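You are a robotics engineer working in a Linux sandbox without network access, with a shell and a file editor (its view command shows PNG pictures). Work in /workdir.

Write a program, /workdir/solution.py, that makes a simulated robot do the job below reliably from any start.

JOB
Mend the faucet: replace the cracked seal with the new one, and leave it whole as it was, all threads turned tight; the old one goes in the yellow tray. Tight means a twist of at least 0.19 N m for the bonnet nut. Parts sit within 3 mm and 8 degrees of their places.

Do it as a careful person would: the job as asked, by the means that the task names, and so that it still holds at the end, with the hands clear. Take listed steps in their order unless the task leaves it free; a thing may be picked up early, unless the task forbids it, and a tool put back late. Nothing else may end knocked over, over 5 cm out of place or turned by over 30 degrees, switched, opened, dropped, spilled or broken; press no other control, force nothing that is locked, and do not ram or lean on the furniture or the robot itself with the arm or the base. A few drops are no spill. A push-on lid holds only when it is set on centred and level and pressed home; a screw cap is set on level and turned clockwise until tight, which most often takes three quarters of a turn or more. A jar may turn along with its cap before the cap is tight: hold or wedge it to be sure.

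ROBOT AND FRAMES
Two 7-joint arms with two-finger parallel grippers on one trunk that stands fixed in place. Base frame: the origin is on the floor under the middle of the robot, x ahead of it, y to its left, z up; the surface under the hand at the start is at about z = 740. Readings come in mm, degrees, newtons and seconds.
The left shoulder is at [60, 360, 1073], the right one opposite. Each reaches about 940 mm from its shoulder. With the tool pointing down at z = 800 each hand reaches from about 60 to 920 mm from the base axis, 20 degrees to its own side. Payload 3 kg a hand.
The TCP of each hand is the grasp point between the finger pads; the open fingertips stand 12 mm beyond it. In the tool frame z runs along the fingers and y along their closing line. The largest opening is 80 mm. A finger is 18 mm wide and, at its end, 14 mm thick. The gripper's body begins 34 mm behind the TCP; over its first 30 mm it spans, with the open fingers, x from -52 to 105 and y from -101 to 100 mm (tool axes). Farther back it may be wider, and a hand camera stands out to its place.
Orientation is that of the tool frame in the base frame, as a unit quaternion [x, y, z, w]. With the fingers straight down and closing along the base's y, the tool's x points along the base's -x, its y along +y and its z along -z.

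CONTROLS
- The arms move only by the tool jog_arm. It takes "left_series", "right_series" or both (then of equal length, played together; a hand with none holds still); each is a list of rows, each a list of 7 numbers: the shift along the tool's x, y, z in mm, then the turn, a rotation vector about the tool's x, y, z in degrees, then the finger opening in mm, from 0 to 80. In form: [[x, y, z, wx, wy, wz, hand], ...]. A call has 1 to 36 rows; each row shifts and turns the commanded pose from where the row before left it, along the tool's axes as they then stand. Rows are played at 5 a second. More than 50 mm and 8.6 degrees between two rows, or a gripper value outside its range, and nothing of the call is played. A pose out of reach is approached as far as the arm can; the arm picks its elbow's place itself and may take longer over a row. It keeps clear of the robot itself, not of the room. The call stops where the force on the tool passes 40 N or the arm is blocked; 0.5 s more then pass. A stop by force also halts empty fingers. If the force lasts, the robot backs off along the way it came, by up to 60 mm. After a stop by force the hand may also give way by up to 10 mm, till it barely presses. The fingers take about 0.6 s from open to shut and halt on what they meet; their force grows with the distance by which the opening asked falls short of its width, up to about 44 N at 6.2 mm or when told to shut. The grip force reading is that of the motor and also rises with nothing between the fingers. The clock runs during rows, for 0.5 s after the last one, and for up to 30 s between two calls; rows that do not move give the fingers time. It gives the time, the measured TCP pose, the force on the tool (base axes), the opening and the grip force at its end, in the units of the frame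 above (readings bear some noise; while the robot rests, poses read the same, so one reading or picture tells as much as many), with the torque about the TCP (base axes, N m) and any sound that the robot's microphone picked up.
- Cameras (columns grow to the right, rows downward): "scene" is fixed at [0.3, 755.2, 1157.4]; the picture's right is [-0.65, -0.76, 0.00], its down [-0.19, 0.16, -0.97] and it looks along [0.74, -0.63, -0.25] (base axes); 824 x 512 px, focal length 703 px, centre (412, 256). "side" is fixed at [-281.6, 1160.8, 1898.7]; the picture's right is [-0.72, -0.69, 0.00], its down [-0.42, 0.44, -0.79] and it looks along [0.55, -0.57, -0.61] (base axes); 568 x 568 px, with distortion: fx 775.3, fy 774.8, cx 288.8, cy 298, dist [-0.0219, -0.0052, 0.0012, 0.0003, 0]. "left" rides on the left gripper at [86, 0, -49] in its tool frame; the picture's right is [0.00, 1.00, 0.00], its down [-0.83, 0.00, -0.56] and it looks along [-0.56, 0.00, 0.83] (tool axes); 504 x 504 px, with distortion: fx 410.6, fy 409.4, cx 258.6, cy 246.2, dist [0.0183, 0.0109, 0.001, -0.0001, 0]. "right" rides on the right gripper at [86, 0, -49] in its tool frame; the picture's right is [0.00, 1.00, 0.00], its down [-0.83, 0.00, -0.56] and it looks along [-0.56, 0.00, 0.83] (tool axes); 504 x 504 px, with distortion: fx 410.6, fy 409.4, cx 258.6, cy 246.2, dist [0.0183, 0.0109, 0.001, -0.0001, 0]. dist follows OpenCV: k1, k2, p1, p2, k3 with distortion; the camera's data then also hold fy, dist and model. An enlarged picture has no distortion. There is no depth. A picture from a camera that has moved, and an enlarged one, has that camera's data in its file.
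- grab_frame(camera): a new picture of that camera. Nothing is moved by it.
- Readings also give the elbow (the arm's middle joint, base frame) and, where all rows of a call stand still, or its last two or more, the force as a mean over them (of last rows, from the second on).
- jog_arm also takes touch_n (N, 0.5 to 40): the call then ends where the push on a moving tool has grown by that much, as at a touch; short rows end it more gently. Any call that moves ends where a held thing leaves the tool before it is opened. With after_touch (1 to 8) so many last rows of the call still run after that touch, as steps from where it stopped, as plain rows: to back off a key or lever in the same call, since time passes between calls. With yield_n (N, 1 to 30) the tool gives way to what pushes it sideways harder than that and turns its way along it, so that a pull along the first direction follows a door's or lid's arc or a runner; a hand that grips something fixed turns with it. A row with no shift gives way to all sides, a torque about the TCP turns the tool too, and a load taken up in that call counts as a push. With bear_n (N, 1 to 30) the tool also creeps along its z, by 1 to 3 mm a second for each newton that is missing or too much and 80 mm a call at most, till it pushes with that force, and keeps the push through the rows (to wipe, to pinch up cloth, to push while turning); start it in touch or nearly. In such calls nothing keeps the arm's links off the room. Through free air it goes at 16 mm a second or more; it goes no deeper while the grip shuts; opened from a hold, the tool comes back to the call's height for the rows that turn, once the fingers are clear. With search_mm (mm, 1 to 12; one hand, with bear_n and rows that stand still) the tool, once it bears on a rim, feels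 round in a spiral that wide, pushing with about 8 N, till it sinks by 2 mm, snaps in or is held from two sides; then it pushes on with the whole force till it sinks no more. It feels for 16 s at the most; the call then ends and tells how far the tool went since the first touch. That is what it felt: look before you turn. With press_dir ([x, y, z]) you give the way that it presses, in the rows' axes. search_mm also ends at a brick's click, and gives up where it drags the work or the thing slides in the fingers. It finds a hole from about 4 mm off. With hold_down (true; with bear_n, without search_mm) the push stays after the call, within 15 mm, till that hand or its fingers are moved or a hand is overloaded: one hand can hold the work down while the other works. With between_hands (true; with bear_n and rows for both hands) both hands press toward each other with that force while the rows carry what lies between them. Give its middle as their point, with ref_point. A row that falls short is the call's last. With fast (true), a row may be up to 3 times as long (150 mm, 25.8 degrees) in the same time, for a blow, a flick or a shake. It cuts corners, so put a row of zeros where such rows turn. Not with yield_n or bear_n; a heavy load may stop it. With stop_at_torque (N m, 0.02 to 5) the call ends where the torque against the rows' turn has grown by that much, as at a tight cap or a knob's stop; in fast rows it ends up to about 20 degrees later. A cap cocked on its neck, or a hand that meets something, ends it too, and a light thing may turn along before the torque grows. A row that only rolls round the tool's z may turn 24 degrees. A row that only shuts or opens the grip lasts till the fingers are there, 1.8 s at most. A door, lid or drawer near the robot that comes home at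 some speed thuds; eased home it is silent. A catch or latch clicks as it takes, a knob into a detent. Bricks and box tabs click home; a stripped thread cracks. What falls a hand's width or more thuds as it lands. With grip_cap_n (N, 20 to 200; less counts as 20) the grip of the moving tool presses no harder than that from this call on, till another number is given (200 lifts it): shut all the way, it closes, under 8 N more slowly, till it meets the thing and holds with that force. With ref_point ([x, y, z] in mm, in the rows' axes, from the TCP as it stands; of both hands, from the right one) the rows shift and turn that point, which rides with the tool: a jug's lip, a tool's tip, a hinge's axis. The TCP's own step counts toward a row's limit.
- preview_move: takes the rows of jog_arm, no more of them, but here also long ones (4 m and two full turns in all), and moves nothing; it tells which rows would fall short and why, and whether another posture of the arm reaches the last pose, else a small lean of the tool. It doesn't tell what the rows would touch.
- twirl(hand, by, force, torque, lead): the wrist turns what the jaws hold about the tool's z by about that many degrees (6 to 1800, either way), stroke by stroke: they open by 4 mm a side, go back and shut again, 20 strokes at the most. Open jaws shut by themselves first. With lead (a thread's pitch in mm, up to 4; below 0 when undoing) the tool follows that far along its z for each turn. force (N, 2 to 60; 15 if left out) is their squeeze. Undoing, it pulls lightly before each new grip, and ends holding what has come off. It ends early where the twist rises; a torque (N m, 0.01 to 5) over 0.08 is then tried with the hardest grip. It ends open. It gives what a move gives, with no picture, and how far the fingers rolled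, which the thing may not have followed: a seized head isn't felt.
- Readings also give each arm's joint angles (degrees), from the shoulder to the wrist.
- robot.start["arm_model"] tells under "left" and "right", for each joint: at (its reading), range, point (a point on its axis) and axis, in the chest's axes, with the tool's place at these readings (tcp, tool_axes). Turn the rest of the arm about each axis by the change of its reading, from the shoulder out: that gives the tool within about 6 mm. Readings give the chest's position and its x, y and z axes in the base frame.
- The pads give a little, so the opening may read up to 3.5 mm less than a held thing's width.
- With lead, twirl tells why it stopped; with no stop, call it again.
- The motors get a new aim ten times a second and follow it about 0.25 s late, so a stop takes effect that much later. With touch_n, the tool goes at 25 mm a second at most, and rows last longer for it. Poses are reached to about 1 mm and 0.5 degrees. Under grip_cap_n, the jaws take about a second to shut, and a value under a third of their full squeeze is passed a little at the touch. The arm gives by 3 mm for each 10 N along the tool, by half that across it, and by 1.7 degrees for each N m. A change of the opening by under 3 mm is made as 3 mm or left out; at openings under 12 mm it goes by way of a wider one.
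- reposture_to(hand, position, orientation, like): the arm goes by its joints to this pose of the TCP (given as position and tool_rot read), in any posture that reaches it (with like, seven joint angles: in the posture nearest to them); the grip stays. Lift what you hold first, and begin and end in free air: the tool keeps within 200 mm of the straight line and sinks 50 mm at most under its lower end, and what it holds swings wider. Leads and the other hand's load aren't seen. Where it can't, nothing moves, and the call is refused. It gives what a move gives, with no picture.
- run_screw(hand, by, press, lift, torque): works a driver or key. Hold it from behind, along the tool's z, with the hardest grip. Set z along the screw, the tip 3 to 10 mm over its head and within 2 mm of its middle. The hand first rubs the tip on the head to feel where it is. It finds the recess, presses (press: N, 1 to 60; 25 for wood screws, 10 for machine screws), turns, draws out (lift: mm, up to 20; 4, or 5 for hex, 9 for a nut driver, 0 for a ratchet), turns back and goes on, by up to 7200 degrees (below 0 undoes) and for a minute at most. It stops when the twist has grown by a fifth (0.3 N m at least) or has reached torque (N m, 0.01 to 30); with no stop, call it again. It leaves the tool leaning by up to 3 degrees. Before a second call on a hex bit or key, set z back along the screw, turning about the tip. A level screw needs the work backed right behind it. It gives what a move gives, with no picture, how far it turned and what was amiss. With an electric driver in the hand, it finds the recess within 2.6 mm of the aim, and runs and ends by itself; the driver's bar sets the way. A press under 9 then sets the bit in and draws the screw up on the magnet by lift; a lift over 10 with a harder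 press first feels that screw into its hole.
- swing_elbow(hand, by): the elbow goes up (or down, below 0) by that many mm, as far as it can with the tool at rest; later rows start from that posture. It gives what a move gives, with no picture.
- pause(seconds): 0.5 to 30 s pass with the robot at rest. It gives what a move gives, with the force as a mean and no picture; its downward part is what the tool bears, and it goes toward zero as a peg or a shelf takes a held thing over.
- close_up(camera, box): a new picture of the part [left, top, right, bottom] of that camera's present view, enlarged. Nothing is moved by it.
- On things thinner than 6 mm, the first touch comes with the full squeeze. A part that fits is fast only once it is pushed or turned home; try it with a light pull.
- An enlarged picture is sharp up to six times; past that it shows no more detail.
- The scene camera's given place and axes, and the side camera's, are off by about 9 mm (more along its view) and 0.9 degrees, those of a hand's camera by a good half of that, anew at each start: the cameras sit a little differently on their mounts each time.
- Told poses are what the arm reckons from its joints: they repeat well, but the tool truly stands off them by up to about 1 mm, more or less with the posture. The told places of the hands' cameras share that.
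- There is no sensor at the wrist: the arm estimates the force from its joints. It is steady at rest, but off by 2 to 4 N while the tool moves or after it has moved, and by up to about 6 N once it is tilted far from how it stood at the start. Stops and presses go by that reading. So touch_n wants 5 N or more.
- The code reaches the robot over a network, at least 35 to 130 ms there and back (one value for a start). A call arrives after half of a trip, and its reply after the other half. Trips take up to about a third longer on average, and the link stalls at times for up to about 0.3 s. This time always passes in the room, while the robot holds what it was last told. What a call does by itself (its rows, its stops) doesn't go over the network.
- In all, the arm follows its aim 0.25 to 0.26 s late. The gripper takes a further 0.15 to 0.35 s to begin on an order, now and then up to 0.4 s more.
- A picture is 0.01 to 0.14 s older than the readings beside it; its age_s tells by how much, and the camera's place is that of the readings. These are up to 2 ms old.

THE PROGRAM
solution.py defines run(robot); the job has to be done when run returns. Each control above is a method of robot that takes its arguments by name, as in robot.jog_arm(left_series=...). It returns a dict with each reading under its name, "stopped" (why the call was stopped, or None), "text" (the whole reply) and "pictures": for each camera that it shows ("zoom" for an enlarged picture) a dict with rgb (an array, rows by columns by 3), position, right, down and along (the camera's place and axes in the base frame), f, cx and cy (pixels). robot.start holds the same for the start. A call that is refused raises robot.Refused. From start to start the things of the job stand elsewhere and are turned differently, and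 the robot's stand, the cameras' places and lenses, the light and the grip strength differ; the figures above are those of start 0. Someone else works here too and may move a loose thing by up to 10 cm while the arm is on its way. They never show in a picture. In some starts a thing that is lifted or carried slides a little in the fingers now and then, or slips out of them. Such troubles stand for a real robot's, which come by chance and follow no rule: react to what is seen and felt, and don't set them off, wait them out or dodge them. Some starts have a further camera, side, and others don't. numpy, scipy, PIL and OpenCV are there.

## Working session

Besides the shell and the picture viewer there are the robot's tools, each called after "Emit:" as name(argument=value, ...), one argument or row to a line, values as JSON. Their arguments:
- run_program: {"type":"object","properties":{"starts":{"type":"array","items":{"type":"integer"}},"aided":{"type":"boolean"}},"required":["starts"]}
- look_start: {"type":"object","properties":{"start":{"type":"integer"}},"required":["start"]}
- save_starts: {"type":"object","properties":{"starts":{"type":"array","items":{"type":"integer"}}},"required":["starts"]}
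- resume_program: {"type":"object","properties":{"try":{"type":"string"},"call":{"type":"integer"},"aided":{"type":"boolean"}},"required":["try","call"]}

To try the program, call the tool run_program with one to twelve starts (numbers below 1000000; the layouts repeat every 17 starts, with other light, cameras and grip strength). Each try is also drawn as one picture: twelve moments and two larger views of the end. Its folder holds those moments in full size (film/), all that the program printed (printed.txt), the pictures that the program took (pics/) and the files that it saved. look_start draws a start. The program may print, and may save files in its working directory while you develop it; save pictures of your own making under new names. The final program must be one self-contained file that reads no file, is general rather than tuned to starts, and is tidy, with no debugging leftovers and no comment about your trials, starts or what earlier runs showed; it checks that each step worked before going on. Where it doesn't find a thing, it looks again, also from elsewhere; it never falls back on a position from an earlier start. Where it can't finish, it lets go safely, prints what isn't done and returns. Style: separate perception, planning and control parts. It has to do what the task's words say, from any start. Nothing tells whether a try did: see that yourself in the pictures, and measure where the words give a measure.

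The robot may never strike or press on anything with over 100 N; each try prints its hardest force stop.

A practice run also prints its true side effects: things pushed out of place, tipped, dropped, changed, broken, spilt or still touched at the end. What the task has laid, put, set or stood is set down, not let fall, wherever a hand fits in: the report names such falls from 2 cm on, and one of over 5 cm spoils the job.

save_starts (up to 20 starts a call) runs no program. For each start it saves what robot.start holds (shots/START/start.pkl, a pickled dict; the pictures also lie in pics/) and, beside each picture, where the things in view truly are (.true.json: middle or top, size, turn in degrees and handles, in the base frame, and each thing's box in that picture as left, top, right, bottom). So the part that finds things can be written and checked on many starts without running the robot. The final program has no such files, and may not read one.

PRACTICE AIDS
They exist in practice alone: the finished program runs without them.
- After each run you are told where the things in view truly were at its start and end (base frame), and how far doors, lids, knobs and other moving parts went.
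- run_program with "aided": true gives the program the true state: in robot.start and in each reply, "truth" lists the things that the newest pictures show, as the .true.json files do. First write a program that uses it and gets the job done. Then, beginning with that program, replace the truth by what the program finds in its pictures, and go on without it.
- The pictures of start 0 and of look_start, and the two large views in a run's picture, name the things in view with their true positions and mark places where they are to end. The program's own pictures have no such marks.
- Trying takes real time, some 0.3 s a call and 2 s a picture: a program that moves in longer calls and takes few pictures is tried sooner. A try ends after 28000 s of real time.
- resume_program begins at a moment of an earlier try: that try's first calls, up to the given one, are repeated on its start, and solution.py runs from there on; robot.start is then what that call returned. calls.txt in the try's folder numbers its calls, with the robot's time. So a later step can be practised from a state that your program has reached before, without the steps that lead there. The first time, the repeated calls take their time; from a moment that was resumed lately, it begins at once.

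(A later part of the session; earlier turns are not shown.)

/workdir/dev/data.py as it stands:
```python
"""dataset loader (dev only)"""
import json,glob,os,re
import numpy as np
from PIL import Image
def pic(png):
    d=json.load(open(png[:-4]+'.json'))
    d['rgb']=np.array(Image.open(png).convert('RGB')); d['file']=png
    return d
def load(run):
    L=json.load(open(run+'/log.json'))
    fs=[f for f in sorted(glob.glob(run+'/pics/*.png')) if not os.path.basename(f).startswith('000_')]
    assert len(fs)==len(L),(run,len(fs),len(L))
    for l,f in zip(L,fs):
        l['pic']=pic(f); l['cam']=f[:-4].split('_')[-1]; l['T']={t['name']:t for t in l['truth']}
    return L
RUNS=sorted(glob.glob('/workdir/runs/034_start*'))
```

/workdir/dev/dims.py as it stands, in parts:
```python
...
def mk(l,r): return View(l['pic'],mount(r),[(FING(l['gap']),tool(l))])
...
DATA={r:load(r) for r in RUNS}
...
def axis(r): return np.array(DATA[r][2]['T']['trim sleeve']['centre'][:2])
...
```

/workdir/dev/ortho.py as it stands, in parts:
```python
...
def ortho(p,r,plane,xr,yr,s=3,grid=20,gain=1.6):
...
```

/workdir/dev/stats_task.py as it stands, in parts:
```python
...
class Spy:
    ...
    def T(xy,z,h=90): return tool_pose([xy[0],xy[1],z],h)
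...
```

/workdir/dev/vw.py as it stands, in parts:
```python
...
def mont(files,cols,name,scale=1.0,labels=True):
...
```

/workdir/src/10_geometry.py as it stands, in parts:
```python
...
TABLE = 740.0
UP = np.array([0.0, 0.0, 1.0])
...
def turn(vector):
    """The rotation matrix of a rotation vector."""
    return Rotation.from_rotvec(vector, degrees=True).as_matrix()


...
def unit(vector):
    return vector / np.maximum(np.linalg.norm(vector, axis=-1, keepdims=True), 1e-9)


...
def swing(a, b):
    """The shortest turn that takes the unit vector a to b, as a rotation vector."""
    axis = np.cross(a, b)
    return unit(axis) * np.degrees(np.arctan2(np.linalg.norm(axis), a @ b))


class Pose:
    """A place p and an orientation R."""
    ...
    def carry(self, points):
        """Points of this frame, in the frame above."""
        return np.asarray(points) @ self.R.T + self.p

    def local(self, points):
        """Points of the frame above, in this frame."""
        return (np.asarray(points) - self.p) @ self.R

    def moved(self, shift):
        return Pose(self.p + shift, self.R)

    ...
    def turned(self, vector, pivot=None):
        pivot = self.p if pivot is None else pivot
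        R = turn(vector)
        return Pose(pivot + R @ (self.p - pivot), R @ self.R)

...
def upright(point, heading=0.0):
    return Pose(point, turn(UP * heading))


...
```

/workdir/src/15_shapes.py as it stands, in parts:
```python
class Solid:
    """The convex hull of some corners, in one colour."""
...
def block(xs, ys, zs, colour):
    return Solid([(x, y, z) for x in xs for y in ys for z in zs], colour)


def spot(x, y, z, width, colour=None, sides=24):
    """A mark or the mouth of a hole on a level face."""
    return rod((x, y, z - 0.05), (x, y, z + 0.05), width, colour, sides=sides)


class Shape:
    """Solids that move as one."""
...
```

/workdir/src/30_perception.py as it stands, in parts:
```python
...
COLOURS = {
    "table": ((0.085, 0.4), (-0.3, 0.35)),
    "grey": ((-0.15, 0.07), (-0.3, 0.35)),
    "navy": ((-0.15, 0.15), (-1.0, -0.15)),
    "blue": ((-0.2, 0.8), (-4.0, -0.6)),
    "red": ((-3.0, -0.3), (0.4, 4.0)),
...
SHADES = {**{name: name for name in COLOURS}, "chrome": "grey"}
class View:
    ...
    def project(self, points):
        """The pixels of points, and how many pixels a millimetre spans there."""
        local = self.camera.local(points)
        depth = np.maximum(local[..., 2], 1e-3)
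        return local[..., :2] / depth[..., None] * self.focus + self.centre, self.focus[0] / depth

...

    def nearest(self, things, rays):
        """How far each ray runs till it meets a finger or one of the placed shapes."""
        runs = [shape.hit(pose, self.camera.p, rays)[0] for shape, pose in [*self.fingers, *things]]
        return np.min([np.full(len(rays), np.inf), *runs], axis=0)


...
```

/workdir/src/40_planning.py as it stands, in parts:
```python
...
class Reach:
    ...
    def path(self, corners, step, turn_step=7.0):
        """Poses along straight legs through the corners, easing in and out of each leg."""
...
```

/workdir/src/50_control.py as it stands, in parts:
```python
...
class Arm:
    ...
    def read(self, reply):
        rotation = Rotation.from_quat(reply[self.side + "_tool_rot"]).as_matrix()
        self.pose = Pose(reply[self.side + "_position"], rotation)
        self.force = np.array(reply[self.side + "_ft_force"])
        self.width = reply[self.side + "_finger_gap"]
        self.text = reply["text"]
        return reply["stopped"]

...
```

View /workdir/v/a.png

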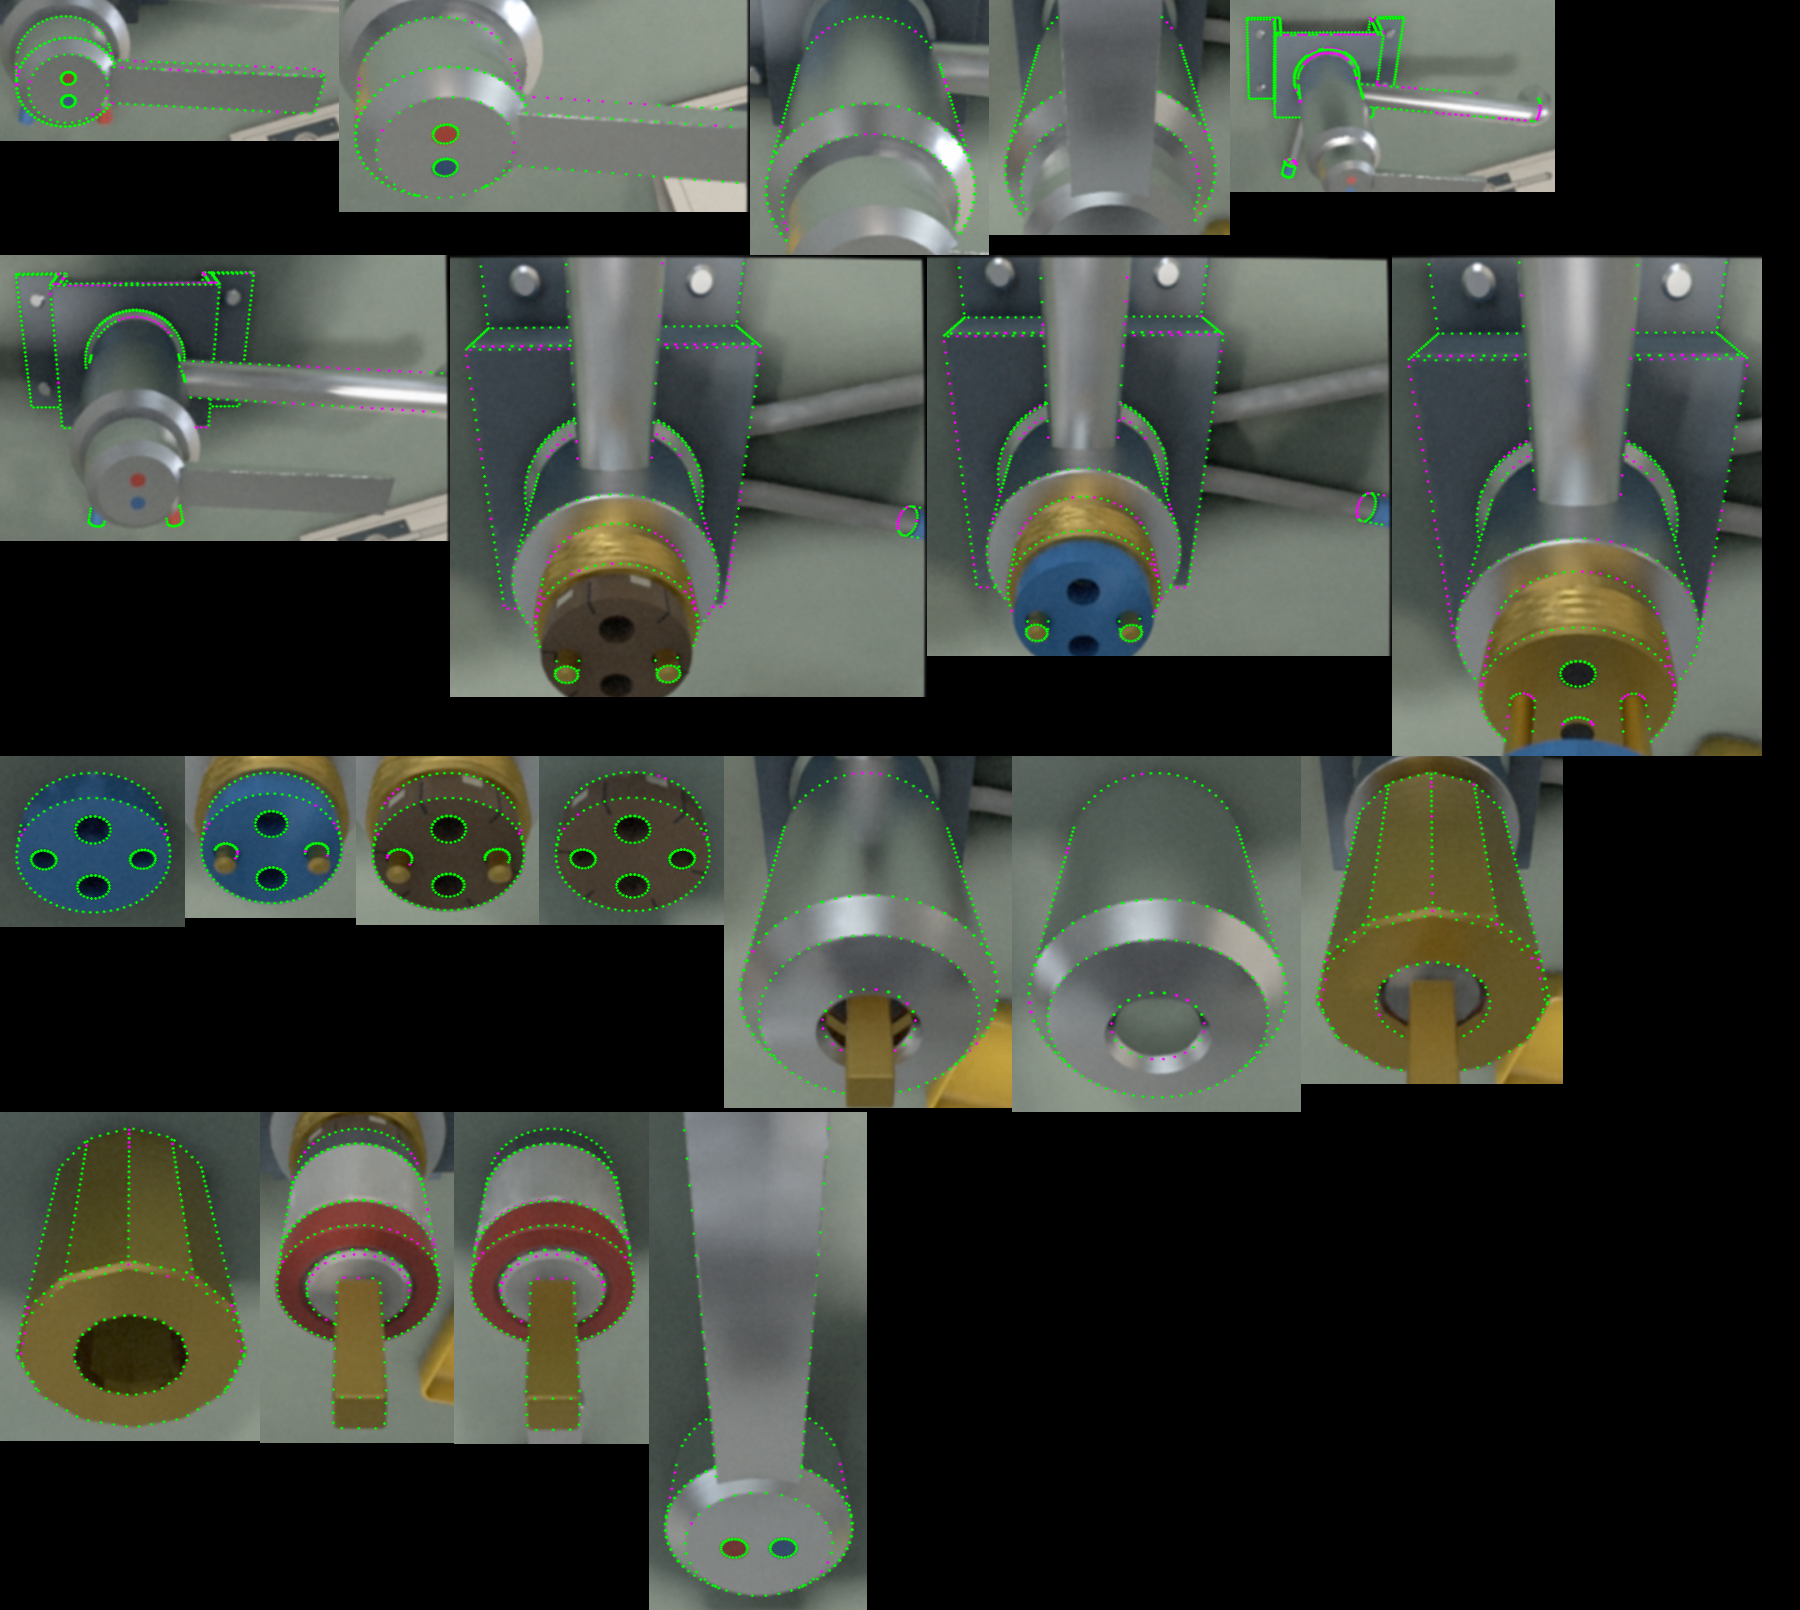

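```bash
cd /workdir
cat > /tmp/a.py <<'E'
import sys; sys.path.insert(0,'/workdir/dev')
from ortho import *
ims=[]
for s in (2,4,5,6,7,12,13,14):
    st=pickle.load(open(f'/workdir/shots/{s}/start.pkl','rb')); T={}
    for f in glob.glob(f'/workdir/shots/{s}/pics/*.true.json'):
        d=json.load(open(f))
        for t in (d if isinstance(d,list) else d.get('things',d)): T[t['name']]=t
    F=T['trim sleeve']['centre'][:2]; print(s,F,T.get('faucet leaflet'))
    ims.append(ortho(st['pictures']['scene'],None,upright([*F,740],0),(-500,500),(-900,800),0.45,100))
vw.mont(ims,4,'/workdir/v/a.png')
E
python3 /tmp/a.py
```

```text
2 [720.0, 120.0] None
4 [670.0, 20.0] {'name': 'faucet leaflet', 'centre': [756.0, 363.0, 873.0], 'size': [420.0, 193.0, 265.0], 'yaw': -92.0, 'tilt': 0, 'foot_top_z': [740.0, 1005.0], 'box': [87, 93, 519, 365]}
5 [670.0, 70.0] {'name': 'faucet leaflet', 'centre': [819.0, 461.0, 873.0], 'size': [420.0, 193.0, 265.0], 'yaw': -89.0, 'tilt': 0, 'foot_top_z': [740.0, 1005.0], 'box': [197, 150, 521, 463]}
6 [720.0, 120.0] None
7 [670.0, -30.0] None
12 [720.0, 20.0] None
13 [670.0, 70.0] {'name': 'faucet leaflet', 'centre': [769.0, 422.0, 873.0], 'size': [420.0, 193.0, 265.0], 'yaw': -77.0, 'tilt': 0, 'foot_top_z': [740.0, 1005.0], 'box': [159, 122, 520, 450]}
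14 [670.0, 120.0] {'name': 'faucet leaflet', 'centre': [810.0, 527.0, 873.0], 'size': [420.0, 193.0, 265.0], 'yaw': -81.0, 'tilt': 0, 'foot_top_z': [740.0, 1005.0], 'box': [240, 198, 522, 509]}
```

View /workdir/v/a.png

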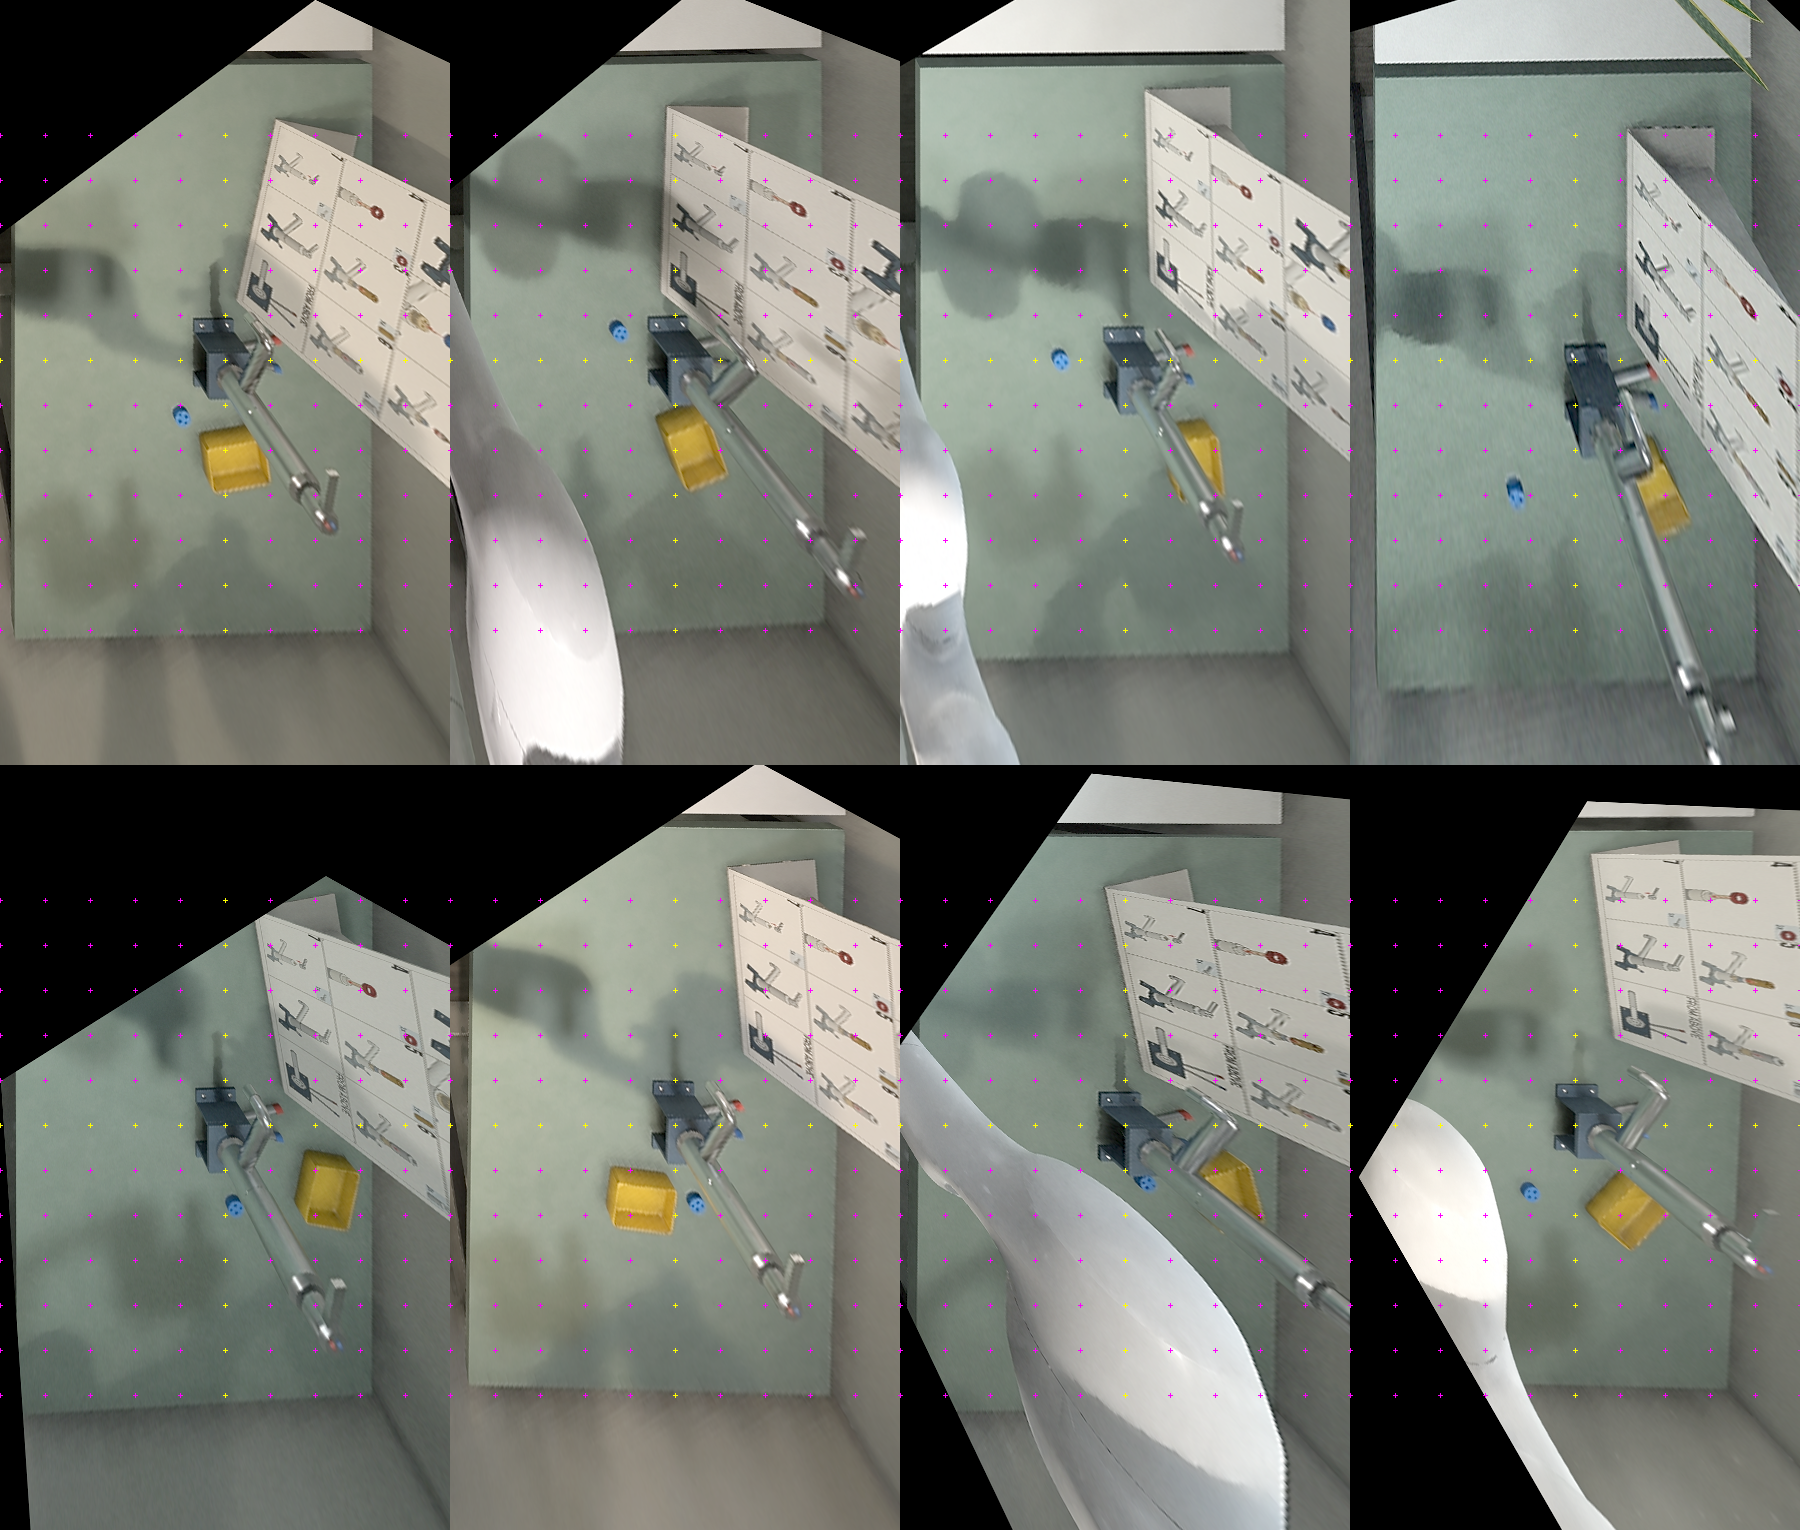

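```bash
cd /workdir
cat > src/20_things.py <<'E'


# -------------------------------------------------------------------- things
# Each shape stands on z = 0 with its axis along z; the faucet's spout and lever point along x.

def seal(colour):
    holes = [spot(x, y, z, width) for z in (0, 9.2)
             for x, y, width in ((0, 11, 5.7), (0, -11, 5.7), (8.5, 0, 7.5), (-8.5, 0, 7.5))]
    return Shape(rod(0, 9.2, 34.1, colour), *holes)


def ring(foot):
    return [rod(foot, foot + 8.3, 34.6, "red"), spot(0, 0, foot, 22.3), spot(0, 0, foot + 8.3, 22.3)]


def stand(side):
    """Half of the faucet's stand and body: a leg, a foot, a hose, a pin and a port."""
    tip, cuff = (33 * side, -145, 6.5), (30 * side, -129, 6.5)
    return [block((44.3 * side, 49.5 * side), (-44.7, 44.7), (0, 42), "navy"),
            block((49.5 * side, 76 * side), (-44.7, 44.7), (0, 4.3), "navy"),
            rod((12 * side, -35, 12), cuff, 10, "grey", sides=16),
            rod(cuff, tip, 13, "red" if side > 0 else "blue", sides=16),
            rod((0, 11 * side, 116), (0, 11 * side, 130.5), 5, "brass", sides=20),
            spot(7.7 * side, 0, 116, 6.8)]


BODY = Shape(block((-44.3, 44.3), (-44.7, 44.7), (37, 42), "navy"), *stand(1), *stand(-1),
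             rod(42, 44.3, 62, None), rod(42, 97.6, 55, "chrome"), rod(97.6, 116, 39, "brass"),
             rod((20, 0, 74), (180, 0, 104), 20.3, "chrome", sides=20),
             rod((178, 0, 68), (178, 0, 108), 22, None, sides=20))
CARTRIDGE = Shape(rod(0, 7.8, 35, None), rod(7.8, 31.4, 35, "grey"), rod(31.4, 40.8, 21.7, "grey"),
                  block((-4.4, 4.4), (-4.4, 4.4), (40.8, 69), "brass"))
RINGED_CARTRIDGE = Shape(*CARTRIDGE.solids, *ring(31.4))
NUT = Shape(rod(0, 63.7, 48.1, "brass", sides=12), rod(63.7, 65, 48.1, "brass", 46.2, sides=12),
            spot(0, 0, 65, 23.8, sides=12), spot(0, 0, 0, 41, sides=12))
SLEEVE = Shape(rod(0, 72.3, 56.1, "chrome"), rod(72.3, 78.4, 56.1, "chrome", 46.1),
               rod(78.4, 80.3, 46.1, "chrome", 21), spot(0, 0, 80.3, 20.5), spot(0, 0, 0, 51))
HANDLE = Shape(rod(0, 20.1, 39.2, "chrome"), rod(20.1, 24.2, 39.2, "chrome", 30.1),
               Solid([(x, y, top - down) for x, top in ((10, 20.9), (91.7, 35.9))
                      for y in (-8, 8) for down in (0, 5.8)], "chrome"),
               spot(0, 5, 24.2, 5.4, "red"), spot(0, -5, 24.2, 5.4, "blue"))
TRAY = Shape(block((-62, 62), (-47, 47), (0, 4), "brass"),
             *[block((62 * s, 65 * s), (-50, 50), (0, 25), "brass") for s in (1, -1)],
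             *[block((-62, 62), (47 * s, 50 * s), (0, 25), "brass") for s in (1, -1)])
LEAFLET = Shape(Solid([(x + back, y, z) for x, z in ((-96, 0), (45, 265))
                       for y in (-210, 210) for back in (0, 4)], "grey"),
                block((-92, 96), (-210, 210), (0, 2), "grey"))

# The gripper in its tool frame, and the wrist with x toward the forearm.
FINGER = Shape(block((-9, 9), (0, 14), (-12, 12), None),
               Solid([(x, y, z) for x in (-10, 10) for y, z in ((1, -12), (15, -5), (1, -36), (27, -36))], None))
HAND = Shape(block((-21, 21), (-101, 101), (-105, -34), None), block((-53, -21), (-20, 20), (-105, -55), None),
             Solid([(x, y, z) for x, z in ((105, -56), (91, -35), (69, -50), (90, -78), (20, -115), (20, -85))
                    for y in (-14, 14)], None),
             rod(-105, -260, 90, None, sides=12))
WRIST = Shape(rod((88, -130, -207), (88, 60, -207), 108, None, sides=12))
FOREARM = Shape(rod(0, 300, 130, None, sides=12))
E
cat >> src/30_perception.py <<'E'


class Evidence:
    """A view's colours, less what the things already known account for."""

    def __init__(self, view, known):
        self.view, self.known = view, known
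        maps = {name: image.copy() for name, image in view.colours.items()}
        for shape, pose in [*known, *view.fingers]:
            for solid in shape.solids:
                covered = view.cover(pose.carry(solid.corners))
                names = [SHADES[solid.colour]] if solid.colour else ["grey", "navy", "brown"]
                for name in names + ["navy"] * (solid.colour == "chrome"):
                    np.maximum(maps["table"], view.colours[name], out=maps["table"], where=covered)
                    np.minimum(maps[name], 0, out=maps[name], where=covered)
        self.maps = np.pad([maps[name] for name in COLOURS], ((0, 0), (1, 1), (1, 1)))

    def at(self, points, colours):
        """How well each point shows the colour of that number; 0 outside the picture."""
        pixels = (self.view.project(points)[0] + 1.5).clip(0, self.view.size + 1).astype(int)
        return self.maps[colours, pixels[..., 1], pixels[..., 0]]

    def merit(self, shape, pose, shifts):
        """For each shift of the pose: does the shape show its colours, with the table's round it?"""
        eye, middle = self.view.camera.p, pose.carry(shape.middle)
        pixel, scale = self.view.project(middle)
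        if scale > 20 or (np.abs(pixel - self.view.centre) > self.view.size / 2 + scale * shape.radius).any():
            return np.zeros(len(shifts))
        side = np.linspace(-1.25, 1.25, 36) * shape.radius
        sheet = np.stack([*np.meshgrid(side, side), np.zeros((36, 36))], -1).reshape(-1, 3)
        rays = unit(Pose(middle, turn(swing(UP, unit(eye - middle)))).carry(sheet) - eye)
        runs, solids, normals = shape.hit(pose, eye, rays)
        inside = np.isfinite(runs)
        around = (cv2.dilate(np.uint8(inside.reshape(36, 36)), np.ones((5, 5))).ravel() > 0) & ~inside
        runs[~inside] = np.linalg.norm(middle - eye)
        colours = np.array([solid.colour or "" for solid in shape.solids])[solids]
        mirrored = rays[:, 2] - 2 * (rays * normals).sum(1) * normals[:, 2]
        inside &= (colours != "") & ((colours != "chrome") | (mirrored > 0.15))
        weights = 0.7 * inside / max(inside.sum(), 1) + 0.3 * around / max(around.sum(), 1)
        used = np.flatnonzero(weights)
        used = used[self.view.nearest(self.known, rays[used]) > runs[used] - 8]
        numbers = [list(COLOURS).index(SHADES[colours[i]] if inside[i] else "table") for i in used]
        points = eye + rays[used] * runs[used, None]
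        return self.at(points + shifts[:, None], np.array(numbers, int)) @ weights[used]


def square(half, count):
    """A level grid of shifts."""
    side = np.linspace(-half, half, count)
    return np.array([(x, y, 0) for x in side for y in side])


def likely_places(evidence, colour, shape, bounds, count):
    """The places on the table where the most of a colour is unaccounted for."""
    xs, ys = (np.arange(low, high, 5.0) for low, high in zip(*bounds))
    grid = np.stack(np.meshgrid(xs, ys, TABLE + min(shape.middle[2], 25), indexing="ij"), -1)[:, :, 0]
    shown = np.max([item.at(grid, list(COLOURS).index(colour)) for item in evidence], axis=0).clip(0)
    shown = cv2.GaussianBlur(shown, (0, 0), shape.radius / 15, borderType=cv2.BORDER_CONSTANT)
    places = []
    while len(places) < count and shown.max() > 0.08:
        places.append(grid.reshape(-1, 3)[shown.argmax()])
        shown[np.linalg.norm(grid - places[-1], axis=2) < 1.2 * shape.radius] = 0
    return places


def match_colours(evidence, shape, guesses, span, turn_span):
    """Slides and turns each guess to where the colours agree best; gives (merit, pose), best first."""
    def slid(pose, shifts):
        merit = sum(item.merit(shape, pose, shifts) for item in evidence)
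        return merit.max(), pose.moved(shifts[merit.argmax()])

    def best_of(results, count):
        return sorted(results, key=lambda result: -result[0])[:count]

    results = best_of([slid(guess, square(span, 15)) for guess in guesses], 5)
    for share in (0.5, 0.25, 0.12):
        angles = {-share * turn_span, 0.0, share * turn_span}
        results = [best_of([slid(pose.turned(UP * angle, pose.carry(shape.middle)), square(span * share / 2, 7))
                            for angle in angles], 1)[0] for _, pose in results]
    return best_of(results, 3)
E
python3 - <<'E'
p='/workdir/src/30_perception.py'; s=open(p).read()
s=s.replace('''    def nearest(self, things, rays):''','''    def cover(self, corners):
        """The pixels that a convex solid with these corners covers, and a few more round them."""
        ahead = self.camera.local(corners)[:, 2] - 15
        front, back = corners[ahead > 0], corners[ahead <= 0]
        share = ahead[ahead > 0, None] / (ahead[ahead > 0, None] - ahead[ahead <= 0])
        cuts = front[:, None] + share[..., None] * (back - front[:, None])
        mask = np.zeros(self.size[::-1], np.uint8)
        if len(front):
            hull = cv2.convexHull(np.int32(self.project(np.vstack([front, *cuts]))[0]))
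            cv2.polylines(cv2.fillConvexPoly(mask, hull, 1), [hull], True, 1, 9)
        return mask > 0

    def nearest(self, things, rays):''')
open(p,'w').write(s)
E
cat > /tmp/a.py <<'E'
import sys; sys.path.insert(0,'/workdir/dev')
from dims import *
# chroma statistics per model colour at true poses
from collections import defaultdict
A=defaultdict(list)
SH={'new seal':seal('blue'),'cracked seal':seal('brown'),'bonnet nut':NUT,'trim sleeve':SLEEVE,'faucet cartridge':RINGED_CARTRIDGE}
yy,xx=np.mgrid[4:504:5,4:504:5]
for r in RUNS:
  for l in DATA[r]:
    if l['cam']!='left' or not l['tag'].startswith(('survey','cal','parked','hover')): continue
    v=mk(l,r); F=axis(r); things=[('body',BODY,upright([*F,740],90))]
    if l['tag'] in('survey','cal'): things+=[('handle',HANDLE,Pose([*F,921],turn([0,0,90])@turn([0,4,0]))),('sleeve',SLEEVE,upright([*F,838]))]
    for n,t in l['T'].items():
        if n in SH and t['tilt']<2 and (n!='trim sleeve' or l['tag'] not in('survey','cal')): things.append((n,SH[n],upright([*t['centre'][:2],t['foot_top_z'][0]],t['yaw']+180)))
        if n=='faucet handle' and t['tilt']<2: things.append(('handle',HANDLE,upright([t['centre'][0],t['centre'][1]-36,740],90)))
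        if n in('yellow tray','scrap'): things.append(('tray',TRAY,upright([*(t.get('centre') or t['top'])[:2],740],t['yaw'])))
    if l['tag']=='hover faucet handle' and l['p'][2]>900: continue
    rays=unit(np.c_[(np.c_[xx.ravel(),yy.ravel()]-v.centre)/v.focus,np.ones(xx.size)])@v.camera.R.T
    hits=[s.hit(p,v.camera.p,rays) for n,s,p in things]; runs=np.array([h[0] for h in hits]); k=runs.argmin(0); ok=np.isfinite(runs.min(0))&(v.nearest([],rays)>1e5)
    T=v.tints[yy.ravel(),xx.ravel()]
    for i,(n,s,p) in enumerate(things):
        m=rays[:,2]-2*(rays*hits[i][2]).sum(1)*hits[i][2][:,2]
        for j,so in enumerate(s.solids):
            sel=ok&(k==i)&(hits[i][1]==j)
            if so.colour=='chrome': sel&=m>0.15
            sel=cv2.erode(np.uint8(sel.reshape(xx.shape)),np.ones((2,2))).ravel()>0
            if so.colour: A[n,so.colour].append(T[sel])
    if l['tag'].startswith('parked'):
        sel=cv2.erode(np.uint8((~np.isfinite(runs.min(0))&(v.nearest([],rays)>1e5)).reshape(xx.shape)),np.ones((7,7))).ravel()>0; A['table','table'].append(T[sel&(yy.ravel()<380)])
for k,v in sorted(A.items()):
    v=np.vstack(v)
    if len(v): print(k,len(v),'green',np.percentile(v[:,0],[2,10,50,90,98]),'warm',np.percentile(v[:,1],[2,10,50,90,98]))
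E
time python3 /tmp/a.py
```

```text
('body', 'blue') 450 green [0.01 0.02 0.04 0.06 0.08] warm [-1.2  -1.17 -1.07 -0.77 -0.36]
('body', 'brass') 1327 green [0.19 0.3  0.37 0.44 0.5 ] warm [0.85 1.05 1.26 1.42 1.54]
('body', 'chrome') 11821 green [0.   0.01 0.04 0.09 0.29] warm [-0.11 -0.06  0.05  0.31  1.08]
('body', 'grey') 4867 green [0.01 0.02 0.05 0.08 0.11] warm [-0.07 -0.03  0.05  0.14  0.17]
('body', 'navy') 42005 green [0.   0.01 0.05 0.09 0.12] warm [-0.44 -0.36 -0.2  -0.09  0.01]
('body', 'red') 345 green [-0.49 -0.48 -0.45 -0.31 -0.14] warm [0.6  0.97 1.29 1.41 1.44]
('bonnet nut', 'brass') 16245 green [0.23 0.31 0.42 0.5  0.56] warm [0.57 0.82 1.19 1.48 1.67]
('cracked seal', 'brown') 3127 green [0.01 0.03 0.06 0.1  0.13] warm [0.24 0.46 0.63 0.78 0.86]
('faucet cartridge', 'brass') 3614 green [0.13 0.3  0.42 0.52 0.58] warm [0.28 1.02 1.37 1.59 1.83]
('faucet cartridge', 'grey') 3546 green [-0.04  0.03  0.05  0.08  0.1 ] warm [-0.05  0.01  0.13  0.21  0.47]
('faucet cartridge', 'red') 3495 green [-0.5  -0.46 -0.4  -0.23 -0.01] warm [0.3  0.85 1.25 1.46 1.56]
('handle', 'blue') 115 green [-0.01 -0.01  0.02  0.05  0.07] warm [-1.19 -1.06 -0.6  -0.09  0.03]
('handle', 'chrome') 43013 green [-0.    0.01  0.04  0.06  0.09] warm [-0.13 -0.09  0.03  0.12  0.15]
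('handle', 'red') 117 green [-0.49 -0.44 -0.28 -0.04  0.01] warm [0.1  0.26 0.78 1.34 1.5 ]
('new seal', 'blue') 2676 green [0.06 0.08 0.14 0.2  0.24] warm [-1.55 -1.44 -1.23 -1.02 -0.72]
('sleeve', 'chrome') 3241 green [0.01 0.02 0.04 0.08 0.13] warm [-0.16 -0.11  0.    0.12  0.15]
('table', 'table') 211939 green [0.09 0.11 0.14 0.17 0.19] warm [-0.13 -0.1  -0.01  0.1   0.14]
('tray', 'brass') 23704 green [0.24 0.37 0.48 0.57 0.68] warm [0.72 1.19 1.48 1.7  2.03]
('trim sleeve', 'chrome') 10440 green [0.   0.02 0.04 0.07 0.09] warm [-0.12 -0.07  0.07  0.13  0.16]
real	1m11.810s
user	1m51.858s
sys	0m4.871s
```

```bash
cd /workdir && python3 - <<'E'
import pickle,numpy as np
np.set_printoptions(precision=2, suppress=True, linewidth=200)
st=pickle.load(open('shots/0/start.pkl','rb'))
for side in ('left','right'):
    m=st['arm_model'][side]
    for k in m: print(side,k,np.array(m[k]).round(2).tolist())
E
grep -n "wrist\|bulge" -i dev/*.py | head
```

```text
left at [6.93, -12.74, 5.6, 117.99, 1.31, 74.83, 12.0]
left range [[-164.0, 164.0], [-99.0, 99.0], [-164.0, 164.0], [6.0, 174.0], [-164.0, 164.0], [-33.0, 179.0], [-209.0, 119.0]]
left point [[60.0, 360.0, 0.0], [60.0, 360.0, 0.0], [-9.2, 368.4, 308.2], [69.4, 350.8, 326.3], [452.5, 267.1, 304.5], [452.5, 267.1, 304.5], [538.3, 248.7, 197.3]]
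left axis [[0.0, 0.0, -1.0], [0.12, 0.99, 0.0], [0.22, -0.03, -0.98], [0.21, 0.98, 0.02], [-0.94, 0.2, 0.26], [0.21, 0.98, -0.0], [0.0, 0.0, 1.0]]Traceback (most recent call last):
  File "<stdin>", line 6, in <module>
numpy._core._exceptions._UFuncOutputCastingError: Cannot cast ufunc 'multiply' output from dtype('float64') to dtype('bool') with casting rule 'same_kind'
```

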